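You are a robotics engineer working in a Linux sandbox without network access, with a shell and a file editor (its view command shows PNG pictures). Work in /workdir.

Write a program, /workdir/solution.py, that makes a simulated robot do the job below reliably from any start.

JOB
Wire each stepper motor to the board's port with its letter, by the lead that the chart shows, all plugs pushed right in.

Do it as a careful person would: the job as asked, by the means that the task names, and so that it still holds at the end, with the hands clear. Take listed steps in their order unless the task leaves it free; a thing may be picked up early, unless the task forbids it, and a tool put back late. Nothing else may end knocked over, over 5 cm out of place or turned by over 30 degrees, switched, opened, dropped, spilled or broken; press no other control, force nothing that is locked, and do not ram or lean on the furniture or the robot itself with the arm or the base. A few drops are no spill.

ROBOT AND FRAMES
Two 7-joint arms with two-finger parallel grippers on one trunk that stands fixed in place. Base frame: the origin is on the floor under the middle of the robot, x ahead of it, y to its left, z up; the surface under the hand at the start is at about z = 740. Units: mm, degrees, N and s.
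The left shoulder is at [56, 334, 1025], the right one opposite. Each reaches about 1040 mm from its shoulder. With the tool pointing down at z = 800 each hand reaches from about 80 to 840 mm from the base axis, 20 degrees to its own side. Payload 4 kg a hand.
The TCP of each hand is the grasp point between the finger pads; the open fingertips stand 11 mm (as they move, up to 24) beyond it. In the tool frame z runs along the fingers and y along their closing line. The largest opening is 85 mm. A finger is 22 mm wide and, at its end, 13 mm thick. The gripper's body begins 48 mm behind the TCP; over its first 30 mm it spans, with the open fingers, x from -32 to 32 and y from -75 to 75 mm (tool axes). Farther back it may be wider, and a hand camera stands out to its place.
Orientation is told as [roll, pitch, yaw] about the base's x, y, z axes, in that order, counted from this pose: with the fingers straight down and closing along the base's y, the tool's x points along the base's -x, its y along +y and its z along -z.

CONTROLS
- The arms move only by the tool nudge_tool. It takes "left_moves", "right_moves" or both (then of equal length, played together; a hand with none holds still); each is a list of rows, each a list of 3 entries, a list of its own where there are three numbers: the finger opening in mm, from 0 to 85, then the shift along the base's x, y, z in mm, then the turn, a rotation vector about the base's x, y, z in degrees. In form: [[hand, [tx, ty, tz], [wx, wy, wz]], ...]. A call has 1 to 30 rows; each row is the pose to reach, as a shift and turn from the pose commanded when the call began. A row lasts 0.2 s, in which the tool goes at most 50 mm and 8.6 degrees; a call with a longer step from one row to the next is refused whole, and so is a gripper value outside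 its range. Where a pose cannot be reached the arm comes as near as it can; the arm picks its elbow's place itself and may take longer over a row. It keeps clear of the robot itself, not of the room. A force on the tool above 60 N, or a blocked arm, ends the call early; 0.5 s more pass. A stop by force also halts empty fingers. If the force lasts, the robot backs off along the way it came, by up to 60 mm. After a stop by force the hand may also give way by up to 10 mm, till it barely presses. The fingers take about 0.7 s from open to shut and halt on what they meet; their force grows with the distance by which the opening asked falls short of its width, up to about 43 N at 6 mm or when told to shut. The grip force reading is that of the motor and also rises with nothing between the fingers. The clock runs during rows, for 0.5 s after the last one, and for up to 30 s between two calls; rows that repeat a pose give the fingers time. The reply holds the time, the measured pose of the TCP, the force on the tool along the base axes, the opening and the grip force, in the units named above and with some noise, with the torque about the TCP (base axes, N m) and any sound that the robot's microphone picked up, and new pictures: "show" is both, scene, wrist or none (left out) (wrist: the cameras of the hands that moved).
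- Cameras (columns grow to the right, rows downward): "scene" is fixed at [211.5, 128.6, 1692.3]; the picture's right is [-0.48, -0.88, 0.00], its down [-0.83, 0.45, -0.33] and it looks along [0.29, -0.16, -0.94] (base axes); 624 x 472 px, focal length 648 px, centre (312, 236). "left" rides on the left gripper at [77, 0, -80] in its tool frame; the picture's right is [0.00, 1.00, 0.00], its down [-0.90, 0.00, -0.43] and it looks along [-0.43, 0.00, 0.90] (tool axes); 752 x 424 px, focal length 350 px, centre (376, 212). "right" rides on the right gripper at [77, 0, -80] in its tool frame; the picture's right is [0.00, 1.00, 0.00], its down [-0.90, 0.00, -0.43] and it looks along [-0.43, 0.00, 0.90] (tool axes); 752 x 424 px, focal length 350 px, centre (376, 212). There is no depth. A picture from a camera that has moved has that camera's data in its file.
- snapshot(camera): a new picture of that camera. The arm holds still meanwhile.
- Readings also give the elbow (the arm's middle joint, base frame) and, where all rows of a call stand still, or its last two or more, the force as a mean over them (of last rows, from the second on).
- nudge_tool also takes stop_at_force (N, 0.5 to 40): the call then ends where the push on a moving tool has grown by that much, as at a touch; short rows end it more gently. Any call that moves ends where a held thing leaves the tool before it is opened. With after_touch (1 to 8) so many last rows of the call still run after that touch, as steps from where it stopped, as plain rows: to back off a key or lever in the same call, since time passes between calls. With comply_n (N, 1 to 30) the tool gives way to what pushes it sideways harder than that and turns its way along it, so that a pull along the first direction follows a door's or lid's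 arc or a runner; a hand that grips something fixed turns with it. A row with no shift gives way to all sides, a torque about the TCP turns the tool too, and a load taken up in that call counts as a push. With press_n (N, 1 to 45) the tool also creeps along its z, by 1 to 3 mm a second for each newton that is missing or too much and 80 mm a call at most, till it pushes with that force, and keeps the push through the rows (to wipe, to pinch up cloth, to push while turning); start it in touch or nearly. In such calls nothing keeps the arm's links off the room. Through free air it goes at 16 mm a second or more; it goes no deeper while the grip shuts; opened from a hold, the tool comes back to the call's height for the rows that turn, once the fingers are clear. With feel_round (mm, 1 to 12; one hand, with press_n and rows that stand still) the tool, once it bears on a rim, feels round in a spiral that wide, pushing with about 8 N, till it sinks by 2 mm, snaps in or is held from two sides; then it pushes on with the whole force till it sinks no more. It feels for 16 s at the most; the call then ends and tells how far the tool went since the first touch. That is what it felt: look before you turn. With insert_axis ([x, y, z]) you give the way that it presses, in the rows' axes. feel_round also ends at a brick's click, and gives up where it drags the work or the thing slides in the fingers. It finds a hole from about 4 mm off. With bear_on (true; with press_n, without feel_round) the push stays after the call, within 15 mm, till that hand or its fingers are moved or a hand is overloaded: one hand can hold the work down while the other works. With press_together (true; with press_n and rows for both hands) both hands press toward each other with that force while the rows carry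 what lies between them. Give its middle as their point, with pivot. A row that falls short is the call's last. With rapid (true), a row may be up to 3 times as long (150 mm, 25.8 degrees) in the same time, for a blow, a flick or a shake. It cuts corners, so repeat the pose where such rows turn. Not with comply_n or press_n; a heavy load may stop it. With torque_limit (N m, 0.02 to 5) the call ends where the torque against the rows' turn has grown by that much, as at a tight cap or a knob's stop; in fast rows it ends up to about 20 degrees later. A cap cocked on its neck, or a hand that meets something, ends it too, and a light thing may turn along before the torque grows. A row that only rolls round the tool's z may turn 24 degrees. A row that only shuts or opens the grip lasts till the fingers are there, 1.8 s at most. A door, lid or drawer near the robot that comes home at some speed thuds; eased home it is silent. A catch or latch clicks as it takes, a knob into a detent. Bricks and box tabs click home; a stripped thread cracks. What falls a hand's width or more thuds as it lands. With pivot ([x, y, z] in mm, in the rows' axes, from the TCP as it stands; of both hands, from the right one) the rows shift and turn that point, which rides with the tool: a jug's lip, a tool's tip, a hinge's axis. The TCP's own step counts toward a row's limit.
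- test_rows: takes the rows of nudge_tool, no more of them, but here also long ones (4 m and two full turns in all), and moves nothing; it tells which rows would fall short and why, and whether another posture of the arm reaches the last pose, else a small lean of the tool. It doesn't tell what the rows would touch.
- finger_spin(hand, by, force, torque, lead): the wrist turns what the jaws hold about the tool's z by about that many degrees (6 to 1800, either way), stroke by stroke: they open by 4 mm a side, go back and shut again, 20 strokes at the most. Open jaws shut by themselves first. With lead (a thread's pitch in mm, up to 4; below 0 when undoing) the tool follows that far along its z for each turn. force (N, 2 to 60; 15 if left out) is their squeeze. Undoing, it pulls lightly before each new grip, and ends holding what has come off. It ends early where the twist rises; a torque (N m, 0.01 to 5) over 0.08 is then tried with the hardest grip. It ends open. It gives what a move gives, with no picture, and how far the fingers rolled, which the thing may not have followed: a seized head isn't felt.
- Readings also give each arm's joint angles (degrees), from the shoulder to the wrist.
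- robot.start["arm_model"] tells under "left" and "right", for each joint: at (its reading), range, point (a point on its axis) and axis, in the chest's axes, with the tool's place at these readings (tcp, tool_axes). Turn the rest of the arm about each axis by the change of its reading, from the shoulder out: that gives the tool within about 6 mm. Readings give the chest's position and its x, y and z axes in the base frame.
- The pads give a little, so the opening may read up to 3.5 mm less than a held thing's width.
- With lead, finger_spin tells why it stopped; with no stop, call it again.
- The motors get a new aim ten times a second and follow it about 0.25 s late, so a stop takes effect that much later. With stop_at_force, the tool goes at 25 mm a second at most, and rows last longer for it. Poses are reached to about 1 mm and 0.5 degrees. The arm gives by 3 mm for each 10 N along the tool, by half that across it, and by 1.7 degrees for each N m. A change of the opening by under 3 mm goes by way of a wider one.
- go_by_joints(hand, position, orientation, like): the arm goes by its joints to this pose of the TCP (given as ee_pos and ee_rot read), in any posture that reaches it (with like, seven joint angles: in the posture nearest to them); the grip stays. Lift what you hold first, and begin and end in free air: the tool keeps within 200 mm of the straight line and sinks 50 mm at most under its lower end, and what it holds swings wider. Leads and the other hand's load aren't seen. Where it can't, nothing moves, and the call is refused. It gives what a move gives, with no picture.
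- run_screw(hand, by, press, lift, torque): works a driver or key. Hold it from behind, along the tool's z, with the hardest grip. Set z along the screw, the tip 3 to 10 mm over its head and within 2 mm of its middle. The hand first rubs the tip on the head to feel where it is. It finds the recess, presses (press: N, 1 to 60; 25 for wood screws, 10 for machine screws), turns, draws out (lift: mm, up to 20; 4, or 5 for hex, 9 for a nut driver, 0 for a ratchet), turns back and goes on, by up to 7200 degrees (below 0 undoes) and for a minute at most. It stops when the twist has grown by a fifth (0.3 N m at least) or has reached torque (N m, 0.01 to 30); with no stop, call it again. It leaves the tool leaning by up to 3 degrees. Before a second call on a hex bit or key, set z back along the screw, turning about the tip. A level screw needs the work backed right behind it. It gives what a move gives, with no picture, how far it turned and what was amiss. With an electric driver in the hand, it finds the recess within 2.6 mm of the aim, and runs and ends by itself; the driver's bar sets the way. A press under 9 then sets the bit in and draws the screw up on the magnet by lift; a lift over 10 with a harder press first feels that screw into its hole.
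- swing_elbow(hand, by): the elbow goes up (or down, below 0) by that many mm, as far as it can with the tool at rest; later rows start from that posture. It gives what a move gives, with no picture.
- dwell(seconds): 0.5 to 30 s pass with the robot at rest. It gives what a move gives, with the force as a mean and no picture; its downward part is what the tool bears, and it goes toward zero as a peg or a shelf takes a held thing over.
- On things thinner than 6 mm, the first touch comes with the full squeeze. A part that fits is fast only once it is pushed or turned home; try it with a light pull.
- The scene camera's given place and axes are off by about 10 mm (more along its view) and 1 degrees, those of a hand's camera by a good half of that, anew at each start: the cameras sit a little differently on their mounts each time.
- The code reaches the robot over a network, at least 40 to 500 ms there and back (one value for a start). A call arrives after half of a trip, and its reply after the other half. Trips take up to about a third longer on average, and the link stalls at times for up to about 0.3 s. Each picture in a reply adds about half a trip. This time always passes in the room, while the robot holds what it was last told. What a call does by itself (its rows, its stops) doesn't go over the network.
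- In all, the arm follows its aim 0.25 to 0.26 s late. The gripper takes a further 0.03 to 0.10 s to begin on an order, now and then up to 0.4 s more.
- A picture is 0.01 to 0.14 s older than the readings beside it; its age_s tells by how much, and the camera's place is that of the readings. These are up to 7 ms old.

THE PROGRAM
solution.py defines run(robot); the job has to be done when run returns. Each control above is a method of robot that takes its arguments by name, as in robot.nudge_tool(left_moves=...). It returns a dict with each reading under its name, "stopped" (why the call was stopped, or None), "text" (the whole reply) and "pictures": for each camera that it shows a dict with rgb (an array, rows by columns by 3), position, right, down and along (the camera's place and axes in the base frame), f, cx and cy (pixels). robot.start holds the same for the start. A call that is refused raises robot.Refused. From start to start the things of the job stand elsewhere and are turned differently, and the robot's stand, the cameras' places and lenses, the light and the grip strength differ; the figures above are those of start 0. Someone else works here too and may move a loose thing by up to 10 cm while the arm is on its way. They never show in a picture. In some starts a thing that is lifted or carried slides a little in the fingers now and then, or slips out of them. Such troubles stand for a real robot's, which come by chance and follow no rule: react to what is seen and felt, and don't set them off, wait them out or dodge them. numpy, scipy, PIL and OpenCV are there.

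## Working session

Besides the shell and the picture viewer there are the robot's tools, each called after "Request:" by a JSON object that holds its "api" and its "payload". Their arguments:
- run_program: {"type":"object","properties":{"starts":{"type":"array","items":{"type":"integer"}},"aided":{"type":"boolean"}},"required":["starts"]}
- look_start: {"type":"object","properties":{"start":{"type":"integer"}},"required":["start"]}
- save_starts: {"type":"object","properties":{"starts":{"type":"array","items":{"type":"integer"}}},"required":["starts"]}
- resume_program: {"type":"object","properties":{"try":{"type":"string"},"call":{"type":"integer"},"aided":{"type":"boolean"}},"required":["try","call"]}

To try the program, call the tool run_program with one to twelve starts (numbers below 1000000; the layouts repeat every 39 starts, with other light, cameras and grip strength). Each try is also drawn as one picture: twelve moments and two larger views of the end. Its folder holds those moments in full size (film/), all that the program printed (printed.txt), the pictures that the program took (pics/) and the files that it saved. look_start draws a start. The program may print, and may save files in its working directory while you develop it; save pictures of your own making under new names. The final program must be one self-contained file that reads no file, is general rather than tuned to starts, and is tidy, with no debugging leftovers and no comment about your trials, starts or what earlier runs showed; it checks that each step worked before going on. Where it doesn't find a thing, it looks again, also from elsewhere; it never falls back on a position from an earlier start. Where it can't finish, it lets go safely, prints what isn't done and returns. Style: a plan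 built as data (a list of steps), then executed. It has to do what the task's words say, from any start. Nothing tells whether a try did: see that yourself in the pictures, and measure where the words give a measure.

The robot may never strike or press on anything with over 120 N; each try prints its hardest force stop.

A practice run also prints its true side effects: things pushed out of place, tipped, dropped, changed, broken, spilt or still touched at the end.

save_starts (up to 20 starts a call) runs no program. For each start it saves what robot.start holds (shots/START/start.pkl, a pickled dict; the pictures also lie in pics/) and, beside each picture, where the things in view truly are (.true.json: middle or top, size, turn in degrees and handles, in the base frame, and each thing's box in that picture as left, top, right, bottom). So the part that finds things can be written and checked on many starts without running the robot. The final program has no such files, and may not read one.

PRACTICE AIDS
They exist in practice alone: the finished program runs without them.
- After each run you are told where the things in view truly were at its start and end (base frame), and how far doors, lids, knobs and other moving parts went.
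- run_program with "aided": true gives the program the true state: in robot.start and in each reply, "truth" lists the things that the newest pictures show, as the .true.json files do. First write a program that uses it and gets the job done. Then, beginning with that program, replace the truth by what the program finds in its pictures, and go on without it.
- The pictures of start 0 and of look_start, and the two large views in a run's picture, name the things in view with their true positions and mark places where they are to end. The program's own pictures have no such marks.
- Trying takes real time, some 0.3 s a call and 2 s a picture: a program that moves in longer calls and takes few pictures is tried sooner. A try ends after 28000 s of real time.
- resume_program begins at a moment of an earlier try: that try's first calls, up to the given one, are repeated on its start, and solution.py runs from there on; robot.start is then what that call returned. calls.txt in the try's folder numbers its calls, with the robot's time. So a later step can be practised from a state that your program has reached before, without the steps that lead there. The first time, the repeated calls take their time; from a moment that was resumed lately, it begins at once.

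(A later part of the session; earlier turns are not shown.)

```bash
cd /workdir; cat src/i_steps.py src/j_plan.py; cat dev/debug.py seq.sh show.sh
```

```text
# ---------------------------------------------------------------- the steps

SEARCH_PLACES = ((450, -330, 1130), (480, -60, 1130), (430, 150, 1130))    # of the TCP, in the base frame
OVERVIEW = ((0, -140, 340), 90, 0)                                         # the camera's place, the yaw and the lean
RIG_VIEWS = (((0, -115, 250), 140, 0), ((-150, -110, 190), 90, 12), ((-50, -105, 250), 35, 0), ((140, -120, 190), 90, 15))
CHART_VIEWS = (((0, -70, 260), 90, 24), ((-70, -50, 270), 90, 22), ((70, -90, 230), 90, 30),
               ((-130, -70, 220), 90, 22), ((130, -70, 220), 90, 22))
LEAD_VIEWS = (((-120, -205, 340), 90, -3), ((0, -275, 300), 90, 8), ((130, -205, 340), 90, -3))
MORE_LEAD_VIEWS = (((210, -190, 300), 60, 0), ((0, -190, 230), 90, 10), ((-220, -190, 300), 120, 0))
SAFE_Z = 125.0


@dataclass
class Job:
    arm: Arm
    rig_pictures: list = field(default_factory=list)
    wiring: dict = field(default_factory=dict)      # socket: colour
    names: dict = field(default_factory=dict)       # socket: what it is called
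    scene: Scene = None                             # None once anything may have been moved
    grip: Pose = None                               # of what the fingers hold, in the tool frame
    failures: Counter = field(default_factory=Counter)
    moves: Counter = field(default_factory=Counter)

    def partner(self, socket):
        return next(s for s, colour in self.wiring.items() if colour == self.wiring[socket] and s != socket)

    def plug_for(self, socket):
        """The plug that is in a socket or is to go there: a lead's left plug goes into its left socket."""
        plugs, partner = self.scene.of(self.wiring[socket]), self.partner(socket)
        fitting = [plug for plug in plugs if plug.socket == socket] or [plug for plug in plugs if plug.socket != partner]
        return max(fitting, key=lambda plug: np.sign(socket - partner) * plug.pose((20, 0, 0))[0], default=None)


def park_left_hand(job):
    job.arm.park_other_hand()


def find_rig(job):
    """Finds the rig roughly: in the first pictures, or else by looking over the bench."""
    arm, sight = job.arm, job.arm.sight
    sight.rig, sight.mount = Sight().rig, np.zeros(6)
    first, places = arm.first_pictures, [Pose(sight.rig.local(place), tool_turn(0)) for place in SEARCH_PLACES]
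    pictures = [Picture(first.pop(name), sight) for name in ("left", "right") if name in first]
    while True:
        score, rig = spot_rig(pictures, (600, 0), 950, 8.0, np.arange(-180, 0, 3.0)) if pictures else (0, None)
        trace("NOTE rig", round(score, 2))  #DBG
        if score > 0.25:
            sight.rig = sight.rig @ rig
            return
        if not places:
            raise Setback("the rig is not in view")
        pictures.append(arm.look([places.pop(0)], opening=85))


def measure_rig(job):
    """Fits the rig's pose and the camera's mounting to pictures from several sides."""
    arm, sight = job.arm, job.arm.sight
    overview = arm.viewpoint(*OVERVIEW)
    arm.take_posture(overview)
    pictures = [arm.look([overview], opening=85)]
    sight.rig = sight.rig @ spot_rig(pictures, (0, 0), 330, 3.0, np.arange(-5, 5.1, 1))[1]
    agreements = calibrate(sight, pictures)
    for view in RIG_VIEWS:
        if agreements[-1] < 0.5:
            break
        pictures.append(arm.look([arm.viewpoint(*view)]))
        agreements = calibrate(sight, pictures)
    trace("calibrated", np.round(agreements, 2), sight.rig.p.round(2), round(heading(sight.rig.R[:, 0]), 2), sight.mount.round(2))  #DBG
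    if min(agreements) < 0.5:
        raise Setback("the rig's shape does not fit the pictures")
    job.rig_pictures = pictures


def read_wiring(job):
    """Reads the chart and the letters on the motors and ports: which colour goes into which socket."""
    pictures = []
    for view in CHART_VIEWS:
        pictures.append(job.arm.look([job.arm.viewpoint(*view)], opening=85))
        colours, labels = read_chart(pictures), [read(job.rig_pictures + pictures) for read in (read_motors, read_ports)]
        if colours and all(labels):
            for letter, (kind, sockets) in itertools.product(LETTERS, zip(("motor", "port"), labels)):
                job.wiring[sockets[letter]], job.names[sockets[letter]] = colours[letter], f"{kind} {letter}"
            return
    raise Setback("the chart or a label cannot be read")


def rise(arm, height=SAFE_Z):
    """The way straight up to where the hand passes over everything."""
    return [arm.pose.shifted((0, 0, max(0.0, height - arm.pose.p[2])))]


def survey(job):
    """Sees how the leads lie now, from three places, and from others while a plug is missing or doubtful."""
    arm = job.arm
    if job.scene is not None:
        return
    if not arm.in_posture:
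        arm.move(rise(arm, 2 * SAFE_Z))
        arm.take_posture(arm.viewpoint(*OVERVIEW))
    order = 1 if arm.pose.p[0] < 0 else -1
    pictures = [arm.look(rise(arm) + [arm.viewpoint(*view)], opening=85) for view in LEAD_VIEWS[::order]]
    leads = {colour: find_plugs(pictures, colour) for colour in COLOURS}
    for view in MORE_LEAD_VIEWS[::order]:
        doubtful = [colour for colour in COLOURS if min([plug.score for plug in leads[colour]], default=0) < 1.1]
        if doubtful:
            trace("NOTE doubtful", doubtful)  #DBG
            pictures.append(arm.look([arm.viewpoint(*view)]))
            leads.update({colour: find_plugs(pictures, colour) for colour in doubtful})
    job.scene = Scene(pictures, [plug for plugs in leads.values() for plug in plugs])
    debug_scene(job)  #DBG


def first_in_reach(job, options, skip=0):
    """The first grasp, with its way, that the arm can follow from here; after failures a later one."""
    options = list(itertools.islice(options, 12))
    for grasp, way in options[skip:] + options[:skip]:
        if job.arm.can_follow([grasp.above(HOVER + 60), grasp.pose] + way):
            return grasp, way
        trace("NOTE out of reach", debug_tool(grasp.pose))  #DBG
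    raise Setback("the arm cannot reach the lead")


def look_closer(job, grasp):
    """Hovers over the grasp and sets it right by a close picture; the lead has to lie where it was seen."""
    arm, plug, scene, job.scene = job.arm, grasp.plug, job.scene, None
    picture = arm.look([grasp.above(HOVER + 60), grasp.above(HOVER)], opening=grasp.opening)
    if grasp.along:
        stretch = plug.cable[int(grasp.along / TRACE_STEP):][:4]
        across = np.arange(-4, 4.1, 0.5)[:, None] * unit(np.cross(UP, stretch[-1] - stretch[0]))
        shown = evidence([picture], [picture.masks[plug.colour]], across[:, None] + densely(stretch), 0.0).mean(1)
        trace("closer cable", plug.colour, shown.round(1))  #DBG
        if shown.max() < 0.3:
            raise Setback(f"the {plug.colour} lead is no longer where it lay")
        grasp.pose = grasp.pose.shifted(np.average(across, 0, shown ** 2))
        return
    level, likeness = search_plug([picture], plug.colour, plug.pose.p[None], 4.0)
    pose, agreements = fit_pose(scene.pictures + [picture], PLUGS[plug.colour], plug.pose, (2, 2, 2, 4, 4, 4))
    trace("closer", plug.colour, round(likeness, 2), np.round(level.gap(plug.pose), 1), np.round(agreements, 2), debug_pose(pose))  #DBG
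    if likeness < 0.85 or agreements[-1] < 0.35:
        raise Setback(f"the {plug.colour} plug is no longer where it lay")
    if plug.roll < 10 and pose.p[2] < 8.0 and abs(pose.R[2, 0]) < 0.1:
        pose = flat_pose(*pose.p[:2], PLUG_HALF[2], heading(pose.R[:, 0]))
    grasp.pose, plug.pose = grasp.pose.shifted((pose.p - plug.pose.p) * (1, 1, 0)), pose


def go_down(job, grasp):
    """Looks, then goes down feeling for anything in the way: to the bench for a cable, to the right height for a plug."""
    arm = job.arm
    trace("grasp", grasp.plug.colour, debug_tool(grasp.pose), grasp.opening, grasp.along, round(grasp.cost, 2))  #DBG
    look_closer(job, grasp)
    arm.go([grasp.above(24)], step=20)
    untouched = arm.move([grasp.above(-1.5 if grasp.along else 0)], step=5, stop_at_force=6)
    if untouched and not grasp.along and arm.pose.gap(grasp.pose)[0] > 1.2:
        arm.move([grasp.pose], settle=1, stop_at_force=6)
    trace("down", (arm.pose.p - grasp.pose.p).round(1))  #DBG
    if arm.pose.gap(grasp.pose)[0] > 4.5:
        raise Setback("the fingers met something on the way down")


def take(job, grasp, widths):
    """Goes down to a grasp and shuts the fingers on something that wide."""
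    arm = job.arm
    go_down(job, grasp)
    arm.move([arm.pose], opening=0, settle=2)
    if not widths[0] < arm.width < widths[1]:
        raise Setback(f"the fingers shut to {arm.width} mm")
    job.grip = Pose((0, 0, finger_reach(15))) if grasp.along else held_pose(grasp.plug, arm.pose)


def carry(job, way, step=25.0, **options):
    """A move with something in the fingers, which has to stay there."""
    width = job.arm.width
    arrived = job.arm.move(way, step=step, **options)
    if job.arm.width < 0.6 * width - 0.5:
        job.grip = None
        raise Setback("the lead slipped out of the fingers")
    if not arrived or job.arm.pose.gap(way[-1])[0] > 8:
        raise Setback(f"the arm stopped on its way ({job.arm.reading['stopped']})")


def check_grip(job, colour):
    """Fits the held plug in the newest picture, since it may have slid in the fingers."""
    arm = job.arm
    picture = Picture(arm.reading["pictures"]["right"], arm.sight, 15.0, True)
    pose, agreements = fit_pose([picture], HELD_PLUGS[colour], arm.pose @ job.grip, (0.7, 0.05, 0.5, 2, 2, 0.1), 12, True)
    grip = arm.pose.inverse() @ pose
    trace("in hand", debug_pose(job.grip.inverse() @ grip), np.round(agreements, 2), grip.p.round(1))  #DBG
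    if agreements[0] > 0.4:
        job.grip = grip


def push_home(job):
    """Pushes the held plug into the socket till it snaps, feeling for the slot if need be, and presses it right in."""
    arm = job.arm
    inward = arm.sight.rig.R[:, 1].tolist()

    def depth():
        return arm.pose(job.grip.p)[1]

    def is_in():
        return arm.heard("snap") or depth() > SEATED_Y - 1.5

    arm.sounds.clear()
    trace("lined up", debug_pose(arm.pose @ job.grip))  #DBG
    arm.move([arm.pose.shifted((0, 40, 0))], step=3, stop_at_force=22)
    trace("pushed", debug_pose(arm.pose @ job.grip), arm.sounds)  #DBG
    if not is_in():
        arm.move([arm.pose], settle=2, press_n=20, feel_round=4, insert_axis=inward)
        trace("felt", debug_pose(arm.pose @ job.grip), arm.sounds)  #DBG
    if not is_in():
        arm.move([arm.pose.shifted((0, STAND_OFF_Y - depth(), 0))], step=10)
        raise Setback("the plug did not go in")
    arm.move([arm.pose], settle=3, press_n=15, insert_axis=inward)
    trace("seated", debug_pose(arm.pose @ job.grip), arm.sounds)  #DBG


def let_go(job, opening):
    """Opens the fingers a little and draws them off along their length."""
    arm, job.grip = job.arm, None
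    arm.move([arm.pose], opening=opening, settle=1)
    arm.move([arm.pose.nudged((0, 0, -50, 0, 0, 0))], step=20)


def rake_out(job, socket):
    """Draws a plug that lies too near the rig for the fingers away from it."""
    arm = job.arm
    grasp, way = first_in_reach(job, rakes(arm, job.scene, job.plug_for(socket)), job.failures[socket])
    go_down(job, grasp)
    job.moves[socket] += 1
    if not arm.move([arm.pose.shifted((way[0].p - grasp.pose.p) * (1, 1, 0))], step=5, stop_at_force=12):
        raise Setback("the lead does not come away from the rig")
    arm.go([arm.pose.shifted((0, 4, 6))] + rise(arm, 100), step=20)


def lay_free(job, socket):
    """Moves a plug that cannot be taken as it lies to where it can, flat on the bench."""
    arm = job.arm
    grasp, way = first_in_reach(job, moves_to_free(arm, job.scene, job.plug_for(socket)), job.failures[socket])
    trace("move", debug_tool(way[-1]))  #DBG
    take(job, grasp, (1.0, 9.0) if grasp.along else (11.0, 21.0))
    job.moves[socket] += 1
    carry(job, way[:-1] + [way[-1].shifted(12 * UP)])
    arm.move(way[-1:], step=5, stop_at_force=5)
    let_go(job, max(18, grasp.opening))
    lifted = rise(arm, 100)[0]
    arm.go([lifted, Pose(lifted.p, way[2].R)])


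def connect(job, socket):
    """Picks up the socket's plug and pushes it right in."""
    arm, plug = job.arm, job.plug_for(socket)
    if plug is None or not is_ready(arm, job.scene, plug, socket):
        raise Outdated
    was_in = plug.socket == socket
    grasp, _ = first_in_reach(job, grasps_for_socket(arm, job.scene, plug, socket))
    take(job, grasp, (13.9, 17.0))
    if not was_in:
        carry(job, way_to_socket(arm.pose, job.grip, socket), settle=2, show=True)
        check_grip(job, plug.colour)
        for y in (-28.0, -23.0):
            carry(job, [before_socket(socket, job.grip, y)], step=10)
    push_home(job)
    let_go(job, 24)


def recover(job):
    """After a setback: lays down what the fingers hold, away from the rig, and lifts the hand clear."""
    arm = job.arm
    if job.grip is not None:
        _, y, z = arm.pose(job.grip.p)
        out = arm.pose.shifted((0, min(0, -100 - y), 0))
        arm.move([out, out.shifted((0, 0, min(0, 24 - z)))], step=20)
        arm.move([arm.pose.shifted((0, 0, 7.0 - arm.pose(job.grip.p)[2]))], step=5, stop_at_force=4)
    if arm.pose.p[2] < SAFE_Z - 10:
        let_go(job, max(24, arm.opening))


def clear_hand(job):
    arm = job.arm
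    arm.go(rise(arm) + [arm.viewpoint(*OVERVIEW)], opening=85)


# ---------------------------------------------------------------- the plan

MOST_PLANS = 40
MOST_FAILURES = 8       # at one socket
MOST_MOVES = 6          # of one plug
FAR_END = 290.0         # how far from a socket the other plug of a half-wired lead comes to lie


@dataclass
class Step:
    action: object
    arguments: tuple = ()


PREPARATION = [Step(park_left_hand), Step(find_rig), Step(measure_rig), Step(read_wiring)]


def open_sockets(job):
    home = {(plug.socket, plug.colour) for plug in job.scene.plugs if plug.is_home}
    return [socket for socket, colour in job.wiring.items() if (socket, colour) not in home]


def loop_between(first, second):
    """The line, seen from above, in which a lead hangs from one socket to the other."""
    middle, half = (SOCKET_X[first] + SOCKET_X[second]) / 2, (SOCKET_X[first] - SOCKET_X[second]) / 2
    angles = np.linspace(0, np.pi, 21)
    across, out = np.sign(np.cos(angles)) * abs(np.cos(angles)) ** 0.8, np.sin(angles).clip(0) ** 0.8
    bow = np.c_[middle + half * across, -33 - min(140, 208 - abs(half)) * out]
    return densely(np.c_[np.r_[[(middle + half, 0)], bow, [(middle - half, 0)]], np.zeros(23)])[:, :2]


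def far_end_after(job, socket):
    """About where a lead's other plug will lie once the first is in this socket: the stiff cable pulls or pushes it."""
    anchor, side = np.array([SOCKET_X[socket], -60.0]), np.sign(job.partner(socket) - socket)
    span = job.plug_for(job.partner(socket)).pose.p[:2] - anchor
    if side * span[0] > 0 and np.linalg.norm(span) > FAR_END:
        return anchor + FAR_END * unit(span)
    return anchor + (side * np.sqrt(max(FAR_END ** 2 - span[1] ** 2, 0)), span[1])


def trouble(job, sockets, later):
    """How awkward it will be to wire one lead into these sockets, in this order, ahead of the `later` colours.

    The leads wired by then may cover a plug, and a plug carried over one that its own cable passes under gets hooked
    round it: the worse, the farther from that loop's tip and from where the cable is to hang.
    """
    scene, colour = job.scene, job.wiring[sockets[0]]
    loops = {s: loop_between(s, job.partner(s)) for s in job.wiring}
    strands = [loop[:len(loop) // 2 + 1] for s, loop in loops.items() if job.wiring[s] not in later | {colour}]
    lead, loose = lead_points(scene.of(colour)), lead_points([plug for plug in scene.plugs if plug.colour in later])
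    places = [job.plug_for(sockets[0]).pose.p[:2]] + [far_end_after(job, sockets[0]) for _ in sockets[1:]]
    cost = 2.0 * sum((colour, other) in scene.crossings for other in later) + 0.5 * (sockets[0] in PORTS and len(sockets) > 1)
    for socket, place, doubt in zip(sockets, places, (6, 25)):
        path = np.linspace(place, (SOCKET_X[socket], -62), 60)
        room = min([(abs(strand - place) - (13, 27)).max(1).min() for strand in strands], default=99)
        cost += np.interp(room, (-doubt, doubt), (1, 0)) * np.interp(place[1], (-120, -60), (2.5, 6))
        for strand in [strand for strand in strands if nearest(strand, lead).min() < 12]:
            hooked = nearest(strand, path).min() < 6
            hold = np.interp(place[1] - strand[-1, 1], (20, 90), (0.1, 1))
            cost += hold * (0.4 + hooked * (0.5 + nearest(strand, loops[socket]).min() / 25))
    for place in places[1:]:
        cost += np.interp(overhang(place), (-25, 5), (0, 8)) + 3.0 * (place[0] > 305 and place[1] > -150) \
            + np.interp(nearest(place, loose), (12, 28), (1.0, 0)) + np.interp(place[1], (-60, -30), (0, 1.5))
    return cost


def wiring_order(job, sockets, ready):
    """The sockets, lead by lead, in the order in which wired leads get least in the way of the loose ones."""
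    @lru_cache
    def best(colours, first):
        options = []
        for colour in colours:
            later = colours - {colour}
            rest, then = best(later, False) if later else (0.0, ())
            for order in itertools.permutations(s for s in sockets if job.wiring[s] == colour):
                now = 2.0 * (order[0] not in ready) + 1.5 * len(order) + job.failures[order[0]] + job.moves[order[0]] / 2
                options.append((trouble(job, order, later) + first * now + rest, order + then))
        return min(options, default=(0.0, ()))

    trace("order", best(frozenset(job.wiring[socket] for socket in sockets), True), ready)  #DBG
    return list(best(frozenset(job.wiring[socket] for socket in sockets), True)[1])


def freeing_plan(job, socket):
    """The steps that move a socket's plug to where it is easier to take, if there are any."""
    plug, tries = job.plug_for(socket), job.moves[socket] + job.failures[socket]
    for action, moves, allowed in ((rake_out, rakes, tries % 3 < 2), (lay_free, moves_to_free, True), (rake_out, rakes, True)):
        if allowed and job.moves[socket] < MOST_MOVES and any(moves(job.arm, job.scene, plug)):
            return [Step(action, (socket,)), Step(survey)]
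    return []


def wiring_plan(job):
    """The steps that are left, from the leads as they lie.

    Plugs that lie on their side or against the rig are laid free before anything else.  After that the plan begins
    with the first socket that can be worked on.
    """
    arm, scene = job.arm, job.scene
    plugs = {s: job.plug_for(s) for s in open_sockets(job) if job.plug_for(s) and job.failures[s] < MOST_FAILURES}
    ready = {s for s, plug in plugs.items() if is_ready(arm, scene, plug, s)}
    order = wiring_order(job, list(plugs), ready)
    urgent = [s for s in order if s not in ready and job.moves[s] + job.failures[s] < 2
              and (plugs[s].roll > ON_SIDE or plugs[s].pose.p[1] > -60)
              and not is_ready(arm, scene.without_loose_leads(job.wiring[s]), plugs[s], s)]
    for socket in urgent + order:
        awkward = socket not in ready or job.failures[socket] > 2 * job.moves[socket] + 2
        if awkward and (plan := freeing_plan(job, socket)):
            return plan
        if socket in ready:
            return [step for s in order[order.index(socket):] for step in (Step(connect, (s,)), Step(survey))]
    return []


def execute(job, plan):
    """Carries out the steps in their order, up to the first that fails; whether all worked."""
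    for step in plan:
        trace("STEP", step.action.__name__, step.arguments)  #DBG
        try:
            step.action(job, *step.arguments)
        except Outdated:
            return False
        except (Setback, job.arm.robot.Refused) as setback:
            print(f"{step.action.__name__}{list(step.arguments) or ''}: {setback}")
            trace("SETBACK", setback)  #DBG
            job.failures.update(step.arguments)
            recover(job)
            return False
    return True


def report(job):
    if job.scene is None:
        print("Not done: the wiring could not be carried out and checked.")
    elif open_sockets(job):
        print("Not done:", ", ".join(f"the {job.wiring[socket]} plug in {job.names[socket]}" for socket in open_sockets(job)))
    else:
        print("All eight plugs are right in.")


def run(robot):
    job = Job(Arm(robot))
    if any(execute(job, PREPARATION) for _ in range(3)):
        for _ in range(MOST_PLANS):
            plan = wiring_plan(job) if job.scene else [Step(survey)]
            if not plan:
                break
            execute(job, plan)
        execute(job, [Step(survey)])
        execute(job, [Step(clear_hand)])
    report(job)


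def trace(*a):
    with open("log.txt", "a") as f:
        print(*a, file=f)


def debug_pose(P):
    return P.p.round(1).tolist(), Rotation.from_matrix(P.R).as_euler("xyz", degrees=True).round(1).tolist()


def debug_tool(P):
    e = Rotation.from_matrix(P.R @ TOOL_DOWN).as_euler("xyz", degrees=True)
    return "%s y%.1f l%.1f r%.1f" % (P.p.round(1).tolist(), e[2], -e[1], e[0])


def debug_truth(arm):
    return sorted((t["name"][0], arm.sight.rig.local(t["centre"]).round(1).tolist(), round(wrap(t["yaw"] - heading(arm.sight.rig.R[:, 0])) + 90))
                  for t in arm.reading.get("truth", []) if "plug" in t["name"])


def debug_scene(job):
    for p in job.scene.plugs:
        trace("   seen", p.colour, debug_pose(p.pose), round(p.score, 2), "socket %s" % p.socket if p.socket is not None else "")
    if "truth" in job.arm.reading:
        trace("   truth", debug_truth(job.arm))


def debug_call(arm):
    r = arm.reading; F = arm.sight.rig.R.T @ np.array(r.get("right_mean force", r["right_ft_force"]))
    extra = [x for x in r["text"].split("\n") if not x.startswith(("left_", "right_", "time", "chest", "truth", "stopped", "stops", "right joints allow", "left joints allow"))]
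    shot = "right" in (r.get("pictures") or {})
    if shot:
        import pickle
        arm.log = getattr(arm, "log", []) + [dict(t=r["time"], opening=arm.opening, rig=(arm.sight.rig.p, arm.sight.rig.R), mount=arm.sight.mount,
                                                 tool=(arm.pose.p, arm.pose.R), truth=r.get("truth"))]
        pickle.dump(arm.log, open("log.pkl", "wb"))
    trace("      t%.1f" % r["time"], debug_tool(arm.pose), "F", F.round(1).tolist(), "o", r["right_opening"],
          "q", np.round(r["right_joint angles"]).astype(int).tolist(), "PIC%d" % (len(arm.log) - 1) if shot else "", (r["stopped"] or "")[:100], extra or "")
    if shot and arm.opening < 5 and "truth" in r:
        trace("   truth", [t for t in debug_truth(arm) if np.linalg.norm(t[1] - arm.pose.p) < 45])
#!/bin/bash
for d in "$@"; do echo -n "${d:5} "; grep -E "^STEP (conn|lay|rake)|^SETBACK|heard: pop|^felt" $d/log.txt | sed -E 's/STEP connect \((.),\)/\1/; s/STEP lay_free \((.),\)/L\1/; s/STEP rake_out \((.),\)/R\1/; s/SETBACK.*/!/; s/^felt.*/f/; s/.*heard: pop.*/POP/' | tr '\n' ' '; tail -1 $d/printed.txt | cut -c1-90; done
#!/bin/bash
# compact log view: show.sh RUN [width]; good connects are shortened
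grep -v "^STEP survey" $1/log.txt | grep -E "^(STEP (lay|conn|drag)|SETBACK|grasp|closer|in hand|pushed|felt|move|NOTE)|heard: (pop|thud|[^s])|out of reach|PIC" | sed -E 's/np.float64//g; s/np.int64//g' | python3 -c "
import sys,re
out=[];pic=''
for l in sys.stdin:
    l=l.strip()
    m=re.search(r'PIC(\d+)',l)
    if m: pic=m.group(1)
    if l.startswith('t') and re.match(r't\d',l):
        h=re.search(r\"(heard: [^']*|out of reach)\",l)
        if h and out and h.group(1)!='heard: snap': out[-1].append('!'+h.group(1))
        continue
    if l.startswith('STEP'): out.append([l[5:].replace(' (','').replace(',)','')+' @'+pic]); continue
    if out: out[-1].append(re.sub(r'\.\d\b','',l.replace(', ',',').replace('heard: ','')) if l.startswith(('grasp','move')) else l.replace(', ',',').replace('heard: ',''))
for o in out:
    s=' | '.join(o)
    if o[0].startswith('conn') and 'snap' in s and not any(k in s for k in ('felt','SETBACK','!','NOTE')):
        g=[x for x in o if x.startswith('grasp')][0]; s=o[0]+' ok '+g[6:]
    elif len(o)==1: continue
    print(s[:int('${2:-300}')])
"
```

```bash
cd /workdir; ls runs | tail -30; ./seq.sh runs/014_*; ./show.sh runs/014_start46 330 | head -40; cat v.py t10.py t13.py t14.py
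```

```text
010_start14
010_start18
010_start28
010_start6
010_start9
011_start18
012_start16
012_start17
012_start18
012_start20
012_start21
012_start24
012_start32
012_start35
012_start36
012_start6
013_start16
014_start39
014_start40
014_start41
014_start42
014_start43
014_start44
014_start46
014_start47
014_start55
014_start61
014_start73
014_start74
015_start74
014_start39 1 2 7 3 L3 0 4 3 5 6 2 All eight plugs are right in.
014_start40 0 4 1 2 6 5 3 7 5 L5 5 All eight plugs are right in.
014_start41 3 7 0 R0 4 0 6 5 L5 5 1 2 L2 ! L2 ! L2 ! L2 ! L2 ! L2 ! L2 ! L2 ! Not done: the red plug in port X
014_start42 1 2 4 f 0 R0 3 7 5 6 0 All eight plugs are right in.
014_start43 4 0 6 5 1 2 L2 2 3 7 All eight plugs are right in.
014_start44 0 f 4 6 5 7 3 1 2 All eight plugs are right in.
014_start46 6 5 R5 5 ! 7 3 5 ! L5 ! L5 ! L5 ! 4 0 5 L5 5 1 2 All eight plugs are right in.
014_start47 R0 4 0 6 5 1 2 3 7 All eight plugs are right in.
014_start55 R6 R5 6 5 0 4 1 2 3 7 All eight plugs are right in.
014_start61 1 2 f 6 5 L5 4 0 5 3 7 5 Not done: the yellow plug in port E
014_start73 R0 0 4 1 2 6 5 3 7 5 L5 5 All eight plugs are right in.
014_start74 R1 6 5 1 2 0 4 3 7 All eight plugs are right in.
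connect6 @8 ok yellow [101,-45,27] y0 l24 r0 24 0 1.17
connect5 @13 | grasp yellow [-135,-29,26] y90 l12 r0 0 12 1 | closer cable yellow [0.  0.  0.1 0.2 0.5 1.  1.  1.  1.  1.  1.  1.  0.9 0.7 0.1 0.  0. ]
connect5 @17 | grasp yellow [-147,-65,34] y165 l24 r9 24 0 10.22 | closer yellow 1.39 [ 2.4 15.5] [0.89 0.71 0.97 0.93] ([-166.8,-65.0,7.0],[-1.8,2.0,165.6]) | SETBACK the fingers shut to 0.0 mm
connect7 @21 ok green [256,-62,26] y11 l8 r0 24 0 0.17
connect3 @26 ok green [-86,-129,26] y-165 l8 r0 24 0 0.17
connect5 @31 | grasp yellow [-149,-72,33] y165 l24 r9 20 0 9 | closer yellow 1.42 [1.4 8.6] [0.92 0.81 0.88 0.93] ([-169.3,-72.2,6.4],[-2.3,-0.2,165.9]) | SETBACK the fingers shut to 0.0 mm
lay_free5 @35 | move [-88,-157,34] y163 l34 r9 | grasp yellow [-148,-77,33] y163 l34 r9 24 0 7.74 | closer yellow 1.24 [ 3.  14.1] [0.87 0.79 0.94 0.86] ([-171.2,-76.5,6.6],[-2.4,-0.1,164.3]) | SETBACK the fingers shut to 0.2 mm
lay_free5 @39 | move [-127,-164,34] y168 l34 r9 | grasp yellow [-147,-84,33] y168 l34 r9 20 0 12 | closer yellow 1.24 [ 1.  15.6] [0.94 0.72 0.97 0.96] ([-173.5,-84.2,6.5],[-1.5,-0.7,168.4]) | SETBACK the fingers shut to 0.0 mm
lay_free5 @43 | move [-109,-146,34] y169 l34 r9 | grasp yellow [-149,-86,33] y169 l34 r9 20 0 11 | closer yellow 1.24 [ 4.  25.6] [0.87 0.82 0.89 0.85] ([-175.6,-87.6,6.6],[-1.3,0.1,169.6]) | SETBACK the fingers shut to 0.0 mm
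connect4 @47 ok blue [186,-127,25] y-2 l-0 r0 24 0 3.51
connect0 @52 ok blue [-263,-105,26] y169 l8 r0 24 0 0.17
lay_free5 @57 | move [-68,-86,27] y170 l30 r0 | grasp yellow [-108,-106,26] y170 l30 r0 11 28 8.69 | closer cable yellow [0.  0.  0.  0.  0.2 0.9 1.  1.  1.  1.  1.  1.  0.6 0.1 0.  0.  0. ]
connect5 @61 ok yellow [-123,-73,26] y151 l8 r0 24 0 0.17
connect1 @66 ok red [-179,-225,26] y-173 l8 r0 24 0 0.17
connect2 @71 ok red [138,-187,26] y-6 l8 r0 24 0 0.17
# v.py run:pic ... -> v/a.png (pictures turned upright)
from lib import *
from mont import mont
import sys
ims=[];labs=[];cache={}
for a in sys.argv[2:]:
    r,ks=a.split(':')
    if r not in cache: cache[r]=load_run('runs/'+r)
    for k in ks.split(','):
        ims.append(bgr(cache[r][1][int(k)])[::-1,::-1].copy()); labs.append(r[4:].replace('start','')+':'+k)
mont(ims,'v/a.png',3 if len(ims)>4 else 2,float(sys.argv[1]),labels=labs)
from t9 import *
ims=[]
for d in sys.argv[1:]:
    S,P,fs=load_run('runs/'+d)
    ims.append(top(P[-3:],1.8,15))
mont(ims,'v/a.png',3,1.0,labels=sys.argv[1:])
from t4 import *
rigs=pickle.load(open('rigs.pkl','rb'))
for i in [int(a) for a in sys.argv[1:]] or range(39):
    r=rigs[i]; R=flat_pose(r[0],r[1],740,r[2]); plugs=[]
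    for c in COLOURS:
        q=[R.local(t['centre']) for t in truth(i) if t['name']==c+' plug']
        if len(q)<2: q.append(q[0]-(360,0,0))
        for a,b in (q,q[::-1]):
            P=flat_pose(*a[:2],6.5,heading(a-b)); s=P((-21,0,0)); m=(a+b)/2; line=np.linspace(s,m,21); line[2:,2]=2
            plugs.append(Plug(c,P,1.7,line))
    arm=Arm(FakeRobot()); arm.sight=Sight(R); job=Job(arm); job.wiring=W; job.scene=Scene([],plugs); job.scene.crossings=set()
    import builtins; out=[]
    import lib; lib.trace=lambda *a: out.append(a)
    t=time.time(); plan=wiring_plan(job)
    o=[a for a in out if a[0]=='order'][0]
    print(i,round(o[1][0]-3,1),''.join(W[s][0]+str(s) for s in o[1][1]),'notready',''.join(str(s) for s in range(8) if s not in o[2]),plan[0].action.__name__[:4],plan[0].arguments[0],end=' | ')
    if len(sys.argv)>1:
        print()
        for seq in ((0,4),(6,5),(1,2),(7,3)),:
            later=frozenset(COLOURS)
            for o in seq:
                later=later-{W[o[0]]}; print(o,round(trouble(job,o,later),1),job.plug_for(o[0]).pose.p[:2].round(),far_end_after(job,o[0]).round(),round(trouble(job,o[::-1],later),1),far_end_after(job,o[1]).round())
from t4 import *
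import lib
for a in sys.argv[1:]:
    d,k=a.split(':'); job=job_at('runs/'+d,int(k)); arm=job.arm; t=time.time()
    print(a,[(s.action.__name__[:4],s.arguments[0]) for s in wiring_plan(job) if s.arguments],round(time.time()-t,1))
    for s in open_sockets(job):
        p=job.plug_for(s)
        if not is_ready(arm,job.scene,p,s):
            print(' ',s,p.colour,debug_pose(p.pose),'cable y',p.cable[::2,1].round().astype(int).tolist())
            for g,w in itertools.islice(rakes(arm,job.scene,p),1): print('   rake',debug_tool(g.pose),g.along,round(g.cost,1),w[0].p.round())
            list(itertools.islice(moves_to_free(arm,job.scene,p),1))
```

```bash
cd /workdir; python3 v.py 0.8 014_start46:14,18,19,32,33,36; grep -n "STEP connect (5" -A22 runs/014_start46/log.txt | sed -n 24,75p | cut -c1-260
```

```text
--
91:STEP connect (5,)
92-grasp yellow [-147.5, -65.3, 34.2] y165.1 l24.0 r9.0 24 0.0 10.22
93-      t99.5 [-131.0, -62.5, 71.3] y164.8 l24.0 r9.2 F [-0.2, 0.1, -0.8] o 23.9 q [8, 74, -72, 71, -136, -70, 54] PIC18  
94-closer yellow 1.39 [ 2.4 15.5] [0.89 0.71 0.97 0.93] ([-166.8, -65.0, 7.0], [-1.8, 2.0, 165.6])
95-      t100.5 [-136.9, -64.8, 55.8] y165.4 l24.0 r9.1 F [0.1, 0.4, -0.5] o 23.9 q [9, 75, -71, 72, -135, -69, 54]   
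96-      t102.1 [-147.7, -65.1, 35.1] y164.8 l24.0 r9.1 F [0.7, 0.4, -0.7] o 23.9 q [9, 77, -70, 73, -134, -66, 53]   
97-down [-0.1  0.1  0.9]
98-      t103.9 [-148.0, -65.4, 35.3] y164.9 l24.0 r9.0 F [0.0, 0.2, 0.2] o 0.0 q [9, 77, -70, 73, -134, -66, 53]   
99-SETBACK the fingers shut to 0.0 mm
100-      t105.2 [-148.0, -65.4, 35.3] y164.9 l24.0 r9.0 F [-0.1, -0.2, 0.2] o 24.0 q [9, 77, -70, 73, -134, -66, 53]   
101-      t106.4 [-125.9, -63.0, 81.1] y164.9 l24.1 r8.9 F [0.4, 0.2, 0.3] o 24.0 q [8, 73, -72, 71, -137, -71, 54]   
102-STEP survey ()
103-      t109.8 [-119.9, -132.8, 256.0] y90.0 l-2.9 r0.1 F [-0.1, 0.1, 0.5] o 85.5 q [20, 40, -53, 73, -150, -84, -26] PIC19  
104-      t111.6 [0.1, -187.2, 232.1] y90.2 l7.9 r0.0 F [0.3, -0.1, -0.6] o 85.5 q [-8, 30, -59, 97, -150, -61, -14] PIC20  
105-      t113.6 [130.5, -131.5, 256.1] y89.9 l-2.9 r-0.4 F [0.5, 0.2, 0.2] o 84.9 q [0, 46, -52, 62, -145, -89, 2] PIC21  
106-   seen red ([177.3, -182.2, 6.4], [0.1, -0.6, 7.3]) 1.76 
107-   seen red ([-185.7, -226.7, 6.3], [-0.7, -0.1, -172.8]) 1.75 
108-   seen green ([-95.7, -133.7, 6.5], [-1.9, 1.0, -169.4]) 1.78 
109-   seen green ([262.4, -60.8, 6.7], [1.3, -0.9, 11.6]) 1.57 
110-   seen blue ([188.2, -107.7, 6.9], [1.7, 1.7, -17.9]) 1.78 
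111-   seen blue ([-172.9, -90.5, 7.0], [-2.3, -0.2, -173.5]) 1.77 
112-   seen yellow ([125.3, -11.2, 40.0], [-0.6, -0.3, 90.7]) 1.7 socket 6
113-   seen yellow ([-170.5, -71.8, 7.0], [-3.2, 1.2, 169.5]) 1.7 
--
184:STEP connect (5,)
185-grasp yellow [-149.7, -72.2, 33.9] y165.5 l24.0 r9.0 20 0.0 9.5
186-      t186.5 [-132.8, -69.7, 70.3] y164.9 l23.8 r9.2 F [-0.4, 0.1, -0.8] o 20.6 q [8, 74, -72, 72, -135, -70, 53] PIC32  
187-closer yellow 1.42 [1.4 8.6] [0.92 0.81 0.88 0.93] ([-169.3, -72.2, 6.4], [-2.3, -0.2, 165.9])
188-      t187.5 [-139.0, -71.0, 55.9] y165.6 l24.2 r8.9 F [-1.3, 0.6, 0.5] o 20.6 q [8, 75, -72, 74, -134, -68, 53]   
189-      t189.2 [-150.6, -72.4, 34.7] y165.6 l24.2 r8.9 F [0.2, -0.1, 0.4] o 20.6 q [9, 77, -71, 75, -133, -65, 52]   
190-down [-0.8 -0.1  0.8]
191-      t190.8 [-150.2, -71.9, 35.0] y165.5 l23.8 r9.2 F [0.1, 0.1, 0.6] o 0.0 q [9, 77, -71, 74, -133, -66, 52]   
192-SETBACK the fingers shut to 0.0 mm
193-      t191.9 [-150.2, -71.9, 34.9] y165.5 l23.8 r9.2 F [0.3, 0.2, 0.0] o 24.3 q [9, 77, -71, 74, -133, -66, 52]   
194-      t193.1 [-128.9, -69.2, 80.1] y166.0 l23.9 r8.9 F [-0.3, 0.3, 0.6] o 24.3 q [7, 74, -73, 72, -136, -71, 54]   
195-STEP survey ()
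196-      t196.4 [-120.0, -133.2, 256.9] y90.0 l-2.8 r-0.0 F [0.2, 0.2, 0.3] o 84.9 q [20, 40, -54, 74, -149, -84, -27] PIC33  
197-      t198.3 [-0.2, -186.9, 229.9] y89.9 l7.8 r-0.2 F [0.5, -0.2, -0.2] o 84.9 q [-7, 31, -60, 97, -149, -61, -16] PIC34  
198-      t200.3 [129.7, -132.2, 256.3] y89.9 l-3.2 r0.2 F [0.6, 0.1, 0.7] o 84.9 q [-1, 46, -52, 61, -145, -90, 2] PIC35  
199-   seen red ([177.4, -182.1, 6.2], [0.2, -0.4, 7.1]) 1.77 
200-   seen red ([-186.1, -226.6, 5.9], [-0.4, -0.4, -173.1]) 1.76 
201-   seen green ([195.2, -11.4, 40.0], [0.0, -0.5, 90.6]) 1.68 socket 7
202-   seen green ([-17.6, -10.7, 40.0], [0.1, -0.8, 90.1]) 1.63 socket 3
203-   seen blue ([191.1, -127.4, 7.0], [0.5, 2.5, -2.3]) 1.77 
204-   seen blue ([-173.4, -94.2, 6.4], [-1.7, -0.5, 177.0]) 1.77 
205-   seen yellow ([-171.2, -76.5, 6.3], [-2.7, -1.0, 163.8]) 1.73 
206-   seen yellow ([125.4, -11.2, 40.0], [-1.1, -0.2, 90.3]) 1.7 socket 6
--
368:STEP connect (5,)
369-order (np.float64(15.31648534103555), (5, 1, 2)) {1, 2}
370-   option 10.03 8.69 True 28.0 [-108.9, -106.5, 26.5] y170.3 l30.0 r0.0 -> [-68.9, -86.5, 27.5] y170.3 l30.0 r0.0
```

View /workdir/v/a.png

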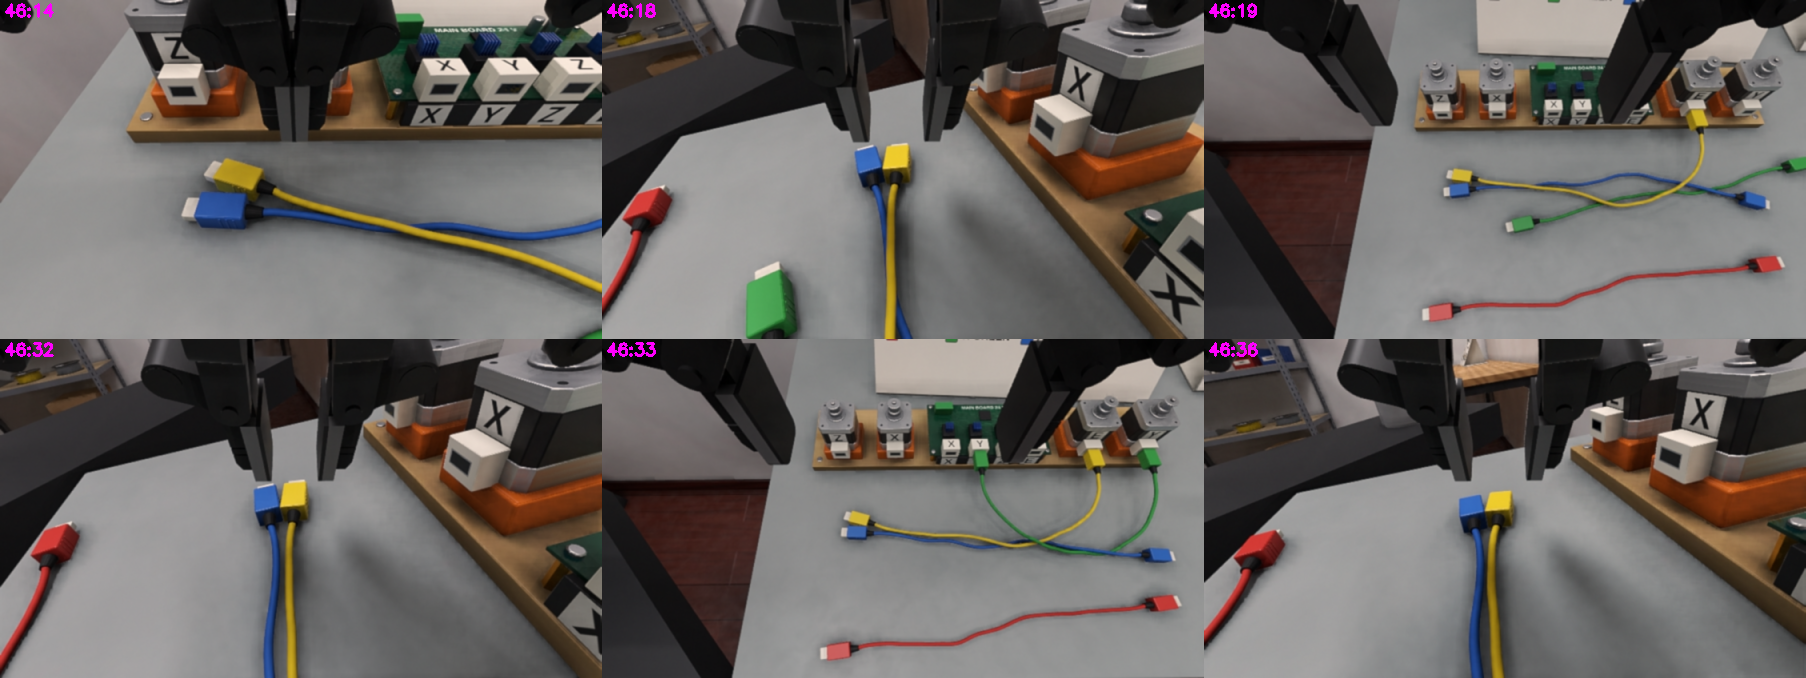

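```bash
cd /workdir; cat pairs.py; cat t15.py; cat t4.py; cat g.py; grep -E "^STEP (conn|lay)|seen red|^grasp" runs/014_start41/log.txt | tail -42 | head -16
```

```text
import re,glob,numpy as np,pickle
SX=(-195.0, -125.0, -54.0, -18.0, 18.0, 54.0, 125.0, 195.0); W='brrgbyyg'
rows=[]
for f in sorted(glob.glob('runs/009_start0/log.txt')+glob.glob('runs/0[1-9][0-9]_*/log.txt')):
    L=open(f).read().replace('np.float64','').split('\n'); scenes=[];cur=None;step=None
    for l in L:
        if l.startswith('   seen'):
            if cur is None: cur=[]; scenes.append((step,cur)); step=None
            m=re.match(r'   seen (\w)\w+ \((\[.*?\]), (\[.*?\])\) (\S+) ?(socket \d)?',l); cur.append((m.group(1),np.array(eval(m.group(2))),eval(m.group(3)),m.group(5)))
        else:
            cur=None
            if l.startswith('STEP connect'): cand=int(l[14])
            if l.startswith('pushed'): step=cand
    for (_,a),(s,b) in zip(scenes,scenes[1:]):
        if s is None: continue
        A=[p for p in a if p[0]==W[s]];B=[p for p in b if p[0]==W[s] and not p[3]]
        if len(A)==2 and not any(p[3] for p in A) and len(B)==1:
            side=1 if s in(0,1,3,5) else -1
            A.sort(key=lambda p:side*p[1][0])
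            others=max([np.linalg.norm(p[1]-min((q for q in b if q[0]==p[0]),key=lambda q:np.linalg.norm(q[1]-p[1]))[1]) for p in a if p[0]!=W[s] and any(q[0]==p[0] for q in b)],default=0)
            rows.append((s,side,A[0][1][:2],A[1][1][:2],B[0][1][:2],B[0][2][2],others,f[5:-8]))
pickle.dump(rows,open('pairs.pkl','wb'))
for s,side,h,a,b,yaw,o,f in sorted(rows,key=lambda r:(r[1]*(r[3][0]-SX[r[0]]))):
    m=lambda p:np.round([side*(p[0]-SX[s]),p[1]]).astype(int).tolist()
    print(s,m(h),m(a),m(b),'r',round(np.hypot(b[0]-SX[s],b[1]+60)),'o',round(o),end=' || ')
import re,glob,sys,numpy as np
rows=[]
for f in sorted(glob.glob('runs/0[1-9][0-9]_*/log.txt')):
    if not re.search(sys.argv[1],f): continue
    L=open(f).read().replace('np.float64','').split('\n'); one=[]
    for i,l in enumerate(L):
        if l.startswith('in hand') and L[i-1].startswith('   truth') and L[i+3].startswith('lined'):
            from scipy.spatial.transform import Rotation
            def tool(x):
                t=re.match(r'\s+t\S+ \[(.*?)\] y(\S+) l(\S+) r(\S+)',x); return np.array(eval(t.group(1))),Rotation.from_euler('xyz',(float(t.group(4)),-float(t.group(3)),float(t.group(2))),degrees=True).as_matrix()@np.diag([-1,1,-1.])
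            p0,R0=tool(L[i-2]); p1,R1=tool(L[i+2]); T=min(eval(L[i-1][8:]),key=lambda t:np.linalg.norm(t[1]-p0))
            true=p1+R1@R0.T@(np.array(T[1])-p0); est=np.array(eval(re.search(r'\(\[(.*?)\]',L[i+3]).group(1))); ang=eval(re.search(r'\], \[(.*?)\]',L[i+3]).group(1))
            sx=min((-195,-125,-54,-18,18,54,125,195),key=lambda s:abs(s-est[0]))
            miss='snap' not in L[i+5]
            one.append((est[0]-sx,est[2]-40,true[0]-est[0],true[2]-est[2]))
            if miss: print(f[5:-8],sx,'est off',np.round(one[-1][:2],1),'true-est',np.round(one[-1][2:],1),ang,T[2],'|',[x[:60] for x in L[i+5:i+10] if x.startswith(('pushed','felt','seated'))])
    rows+=one
a=np.array(rows); print(len(a),a.mean(0).round(2),a.std(0).round(2))
from lib import *
import sys
class FakeRobot:
    def __init__(s): s.start=start_data(0)
W={0:'blue',1:'red',2:'red',3:'green',4:'blue',5:'yellow',6:'yellow',7:'green'}
def job_at(d,k):
  S,P,fs=load_run(d)
  arm=Arm(FakeRobot()); arm.sight=S; job=Job(arm)
  V=P[k:k+3]
  job.scene=Scene(V,[p for c in COLOURS for p in find_plugs(V,c)]); job.wiring=W
  return job
if __name__=='__main__':
  job=job_at(sys.argv[1],int(sys.argv[2])); arm=job.arm; t=time.time()
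  print([(s.action.__name__,s.arguments) for s in wiring_plan(job) if s.arguments],round(time.time()-t,1))
  for s in open_sockets(job):
      p=job.plug_for(s); g=next(grasps_for_socket(arm,job.scene,p,s),None); t=time.time()
      print(s,p.colour,debug_pose(p.pose),g and (debug_tool(g[0].pose),g[0].opening,round(float(g[0].cost),2)))
      if not g: list(itertools.islice(moves_to_free(arm,job.scene,p),2))
  from mont import mont
  mont([draw(p,job.scene.plugs) for p in job.scene.pictures[1:2]],'v/a.png',1,0.75)
import re,glob,sys,numpy as np
rows=[]
for f in sorted(glob.glob('runs/01[0-9]_*/log.txt')+glob.glob('runs/0[2-9][0-9]_*/log.txt')):
    if len(sys.argv)>1 and not re.search(sys.argv[1],f): continue
    L=open(f).read().replace('np.float64','').split('\n')
    for i,l in enumerate(L):
        m=re.match(r'grasp (\w+) \[(.*?)\] y(\S+) l(\S+) r(\S+) (\d+) (\S+) (\S+)',l)
        if not m or float(m.group(7))>0: continue
        if not L[i+2].startswith('closer') or 'SETBACK' in L[i+3]: continue
        P=np.array(eval(re.search(r'\(\[(.*?)\]',L[i+2]).group(1)))
        T=[re.match(r'\s+t\S+ \[(.*?)\] y(\S+) l(\S+) r(\S+) F (\[.*?\]) o (\S+)',x) for x in L[i+4:i+6]]
        if not all(T): continue
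        from scipy.spatial.transform import Rotation
        t=T[0]; R=Rotation.from_euler('xyz',(float(t.group(4)),-float(t.group(3)),float(t.group(2))),degrees=True).as_matrix()@np.diag([-1,1,-1.])
        p=np.array(eval(t.group(1))); tip=p+24.3*R[:,2]; q=(P-p)@R
        rows.append((abs(float(m.group(5))),float(m.group(4)),round(tip[2],1),round(p[2]-eval(m.group(2))[2],1),round(q[1]*np.sign(R[2,1]+1e-9),1),round(24.3-q[2],1),float(T[1].group(6)),'STOP' if 'stopped' in L[i+4] else '',f[5:-8],round(P[2],1)))
print('roll lean tipz dz side depth width')
for r in sorted(rows):
    if r[0]>0 or r[2]>6.5 or not 14<r[6]<16: print(*r)
a=np.array([r[:7] for r in rows]); print(len(rows),'dz',a[:,3].mean(),a[:,3].std(),'side',a[:,4].std())
   seen red ([-261.9, -115.8, 7.1], [-1.8, -0.8, 167.6]) 1.74 
STEP connect (5,)
grasp yellow [-5.5, -178.7, 29.1] y149.3 l-0.0 r0.0 24 0.0 1.93
   seen red ([74.4, -247.5, 5.9], [0.9, -1.4, -35.3]) 1.77 
   seen red ([-262.1, -115.7, 6.6], [-1.7, -0.9, 167.8]) 1.74 
STEP connect (1,)
grasp red [-255.9, -117.1, 26.6] y167.8 l8.0 r0.0 24 0.0 0.17
   seen red ([-124.9, -11.7, 39.9], [1.0, -1.4, 89.8]) 1.68 socket 1
   seen red ([-131.3, -376.6, 6.5], [0.0, 0.0, -91.2]) 0.0 
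STEP connect (2,)
STEP lay_free (2,)
grasp red [-130.6, -343.6, 24.3] y88.8 l-0.0 r0.0 18 12.0 1.81
   seen red ([-124.8, -11.6, 40.0], [1.0, -1.7, 89.9]) 1.67 socket 1
   seen red ([-129.3, -375.1, 6.5], [0.0, 0.0, -90.1]) 0.0 
STEP lay_free (2,)
grasp red [-129.2, -342.1, 24.3] y89.9 l-0.0 r0.0 18 12.0 1.8
```

```bash
cd /workdir; python3 t15.py '01[24]' | cut -c1-250; cat t9.py lib.py
```

```text
012_start21 54 est off [-1.  -0.2] true-est [-0.9 -0.4] (-0.0, 0.4, 89.8) 93 | ['pushed ([52.9, -20.0, 40.0], [0.2, 1.2, 90.0]) []', "felt ([54.7, -12.6, 42.2], [-1.2, 8.8, 89.8]) ['heard: snap'"]
012_start35 125 est off [-0.2  1.1] true-est [ 0.6 -0.1] (-0.2, 0.1, 89.6) 89 | ['pushed ([126.6, -19.9, 39.8], [-0.1, 1.8, 89.6]) []', "felt ([124.0, -12.6, 42.7], [1.0, 10.8, 88.9]) ['heard: snap"]
014_start42 18 est off [-0.9 -0.9] true-est [1.9 0.1] (-0.3, 0.0, 90.2) 86 | ['pushed ([16.9, -19.3, 38.7], [0.0, 0.6, 90.0]) []', "felt ([16.7, -12.1, 42.1], [2.3, 7.8, 90.5]) ['heard: snap']", "seated ([16.8, -12.1, 42.1], [2.2, 8.6, 90.5]) ['heard
014_start44 -195 est off [ 0.2 -0.1] true-est [-0.4  0.6] (-0.3, 0.2, 89.9) 92 | ['pushed ([-195.8, -19.3, 39.2], [-0.1, 0.9, 90.3]) []', "felt ([-193.9, -11.6, 41.2], [-0.8, 4.7, 89.3]) ['heard: sna", "seated ([-194.1, -11.7, 41.3], [-1.0, 5.7, 89.3
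014_start61 -54 est off [-0.3  0.3] true-est [-0.9  0.4] (0.0, 0.0, 90.3) 90 | ['pushed ([-53.4, -16.5, 40.7], [-0.3, 0.8, 90.4]) []', "felt ([-53.6, -12.7, 41.9], [3.6, 6.4, 90.9]) ['heard: snap'", "seated ([-53.6, -12.7, 42.1], [3.6, 7.6, 91.0]) ['
170 [-0.07 -0.04  0.05  0.17] [0.6  0.56 0.34 0.46]
from lib import *
from mont import mont
import sys
ims=[]
def top(pics,cell=1.5,z=0):
    X,Y=np.meshgrid(np.arange(-360,380,cell),np.arange(70,-300,-cell)); Q=np.dstack([X,Y,0*X+z])
    im=np.zeros(X.shape+(3,),np.float32); best=np.full(X.shape,1e9)
    for p in pics:
        px=p.project(Q); ok=sample(p.open_view,px)>0.5; d=np.linalg.norm(Q[...,:2]-p.pose.p[:2],axis=-1)
        u=ok&(d<best); im[u]=sample(p.rgb,px)[u]; best[u]=d[u]
    im=np.clip(im[:,:,::-1],0,255).astype(np.uint8).copy()
    for x in range(-300,400,100): cv2.line(im,(int((x+360)/cell),0),(int((x+360)/cell),6),(0,255,255),1); cv2.line(im,(int((x+360)/cell),im.shape[0]-6),(int((x+360)/cell),im.shape[0]),(0,255,255),1)
    for y in range(-250,50,50): cv2.line(im,(0,int((70-y)/cell)),(8,int((70-y)/cell)),(0,255,255),1)
    return im
if __name__=='__main__':
  for n in (6,16,17,18,20,21,24,32,35,36):
    S,P,fs=load_run(f'runs/012_start{n}')
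    im=top(P[6:9],1.0).astype(int); g=(im.min(2)>75)&(im.max(2)-im.min(2)<40)
    f=[70-np.nonzero(cv2.blur(g[:,x+360-20:x+360+20].astype(np.float32),(1,1)).mean(1)[280:]<0.3)[0][0]-280 for x in (-200,0,200)]
    l=[np.nonzero(g[70-y-15:70-y+15,:150].mean(0)<0.3)[0].max(initial=0)-360 for y in (-60,-200)]
    print(n,[int(a) for a in f],[int(a) for a in l])
import glob,pickle,json,time
for f in sorted(glob.glob('/workdir/src/*.py')): exec(compile(open(f).read(),f,'exec'))
exec(open('/workdir/dev/debug.py').read()); trace=print
def start_data(i): return pickle.load(open(f'/workdir/shots/{i}/start.pkl','rb'))
def truth(i):
    T={}
    for c in ['scene','left','right']:
        for t in json.load(open(f'/workdir/shots/{i}/pics/000_{c}.true.json'))['things']:
            T[(t['name'],tuple(t.get('centre',t.get('top',()))))]=t
    return list(T.values())
def load_data(path):
    c=json.load(open(path.replace('.png','.json'))); c['rgb']=cv2.imread(path)[:,:,::-1].copy(); return c
def load_pic(path,sight,opening=None,holding=False): return Picture(load_data(path),sight,opening,holding)
def bgr(p): return np.clip(p.rgb[:,:,::-1],0,255).astype(np.uint8).copy()
def eul(P): return Rotation.from_matrix(P.R).as_euler('xyz',degrees=True).round(1)
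def draw(p,plugs,s=2):
    im=cv2.resize(bgr(p),None,fx=s,fy=s); im=(im*(0.6+0.4*cv2.resize(p.open_view,None,fx=s,fy=s))[...,None]).astype(np.uint8)
    I=lambda q:tuple(np.round((q+.5)*s-.5).astype(int).tolist())
    for pl in plugs:
        for q in expected_edges(p,PLUGS[pl.colour],pl.pose,1)[1]: cv2.circle(im,I(q),0,(255,0,255),-1)
        if pl.cable is not None:
            for q,w in zip(p.project(pl.cable),pl.cable): cv2.circle(im,I(q),1+int(w[2]/10),(255,255,255),1)
    return im

def load_run(d):
    log=pickle.load(open(d+'/log.pkl','rb')); S=Sight(Pose(*log[-1]['rig']),np.array(log[-1]['mount']))
    fs=[f for f in sorted(glob.glob(d+'/pics/*right.png')) if not f.endswith('000_right.png')]
    return S,[load_pic(f,S,l['opening'] if l['opening']>5 else 15,l['opening']<=5) for f,l in zip(fs,log)],fs
```

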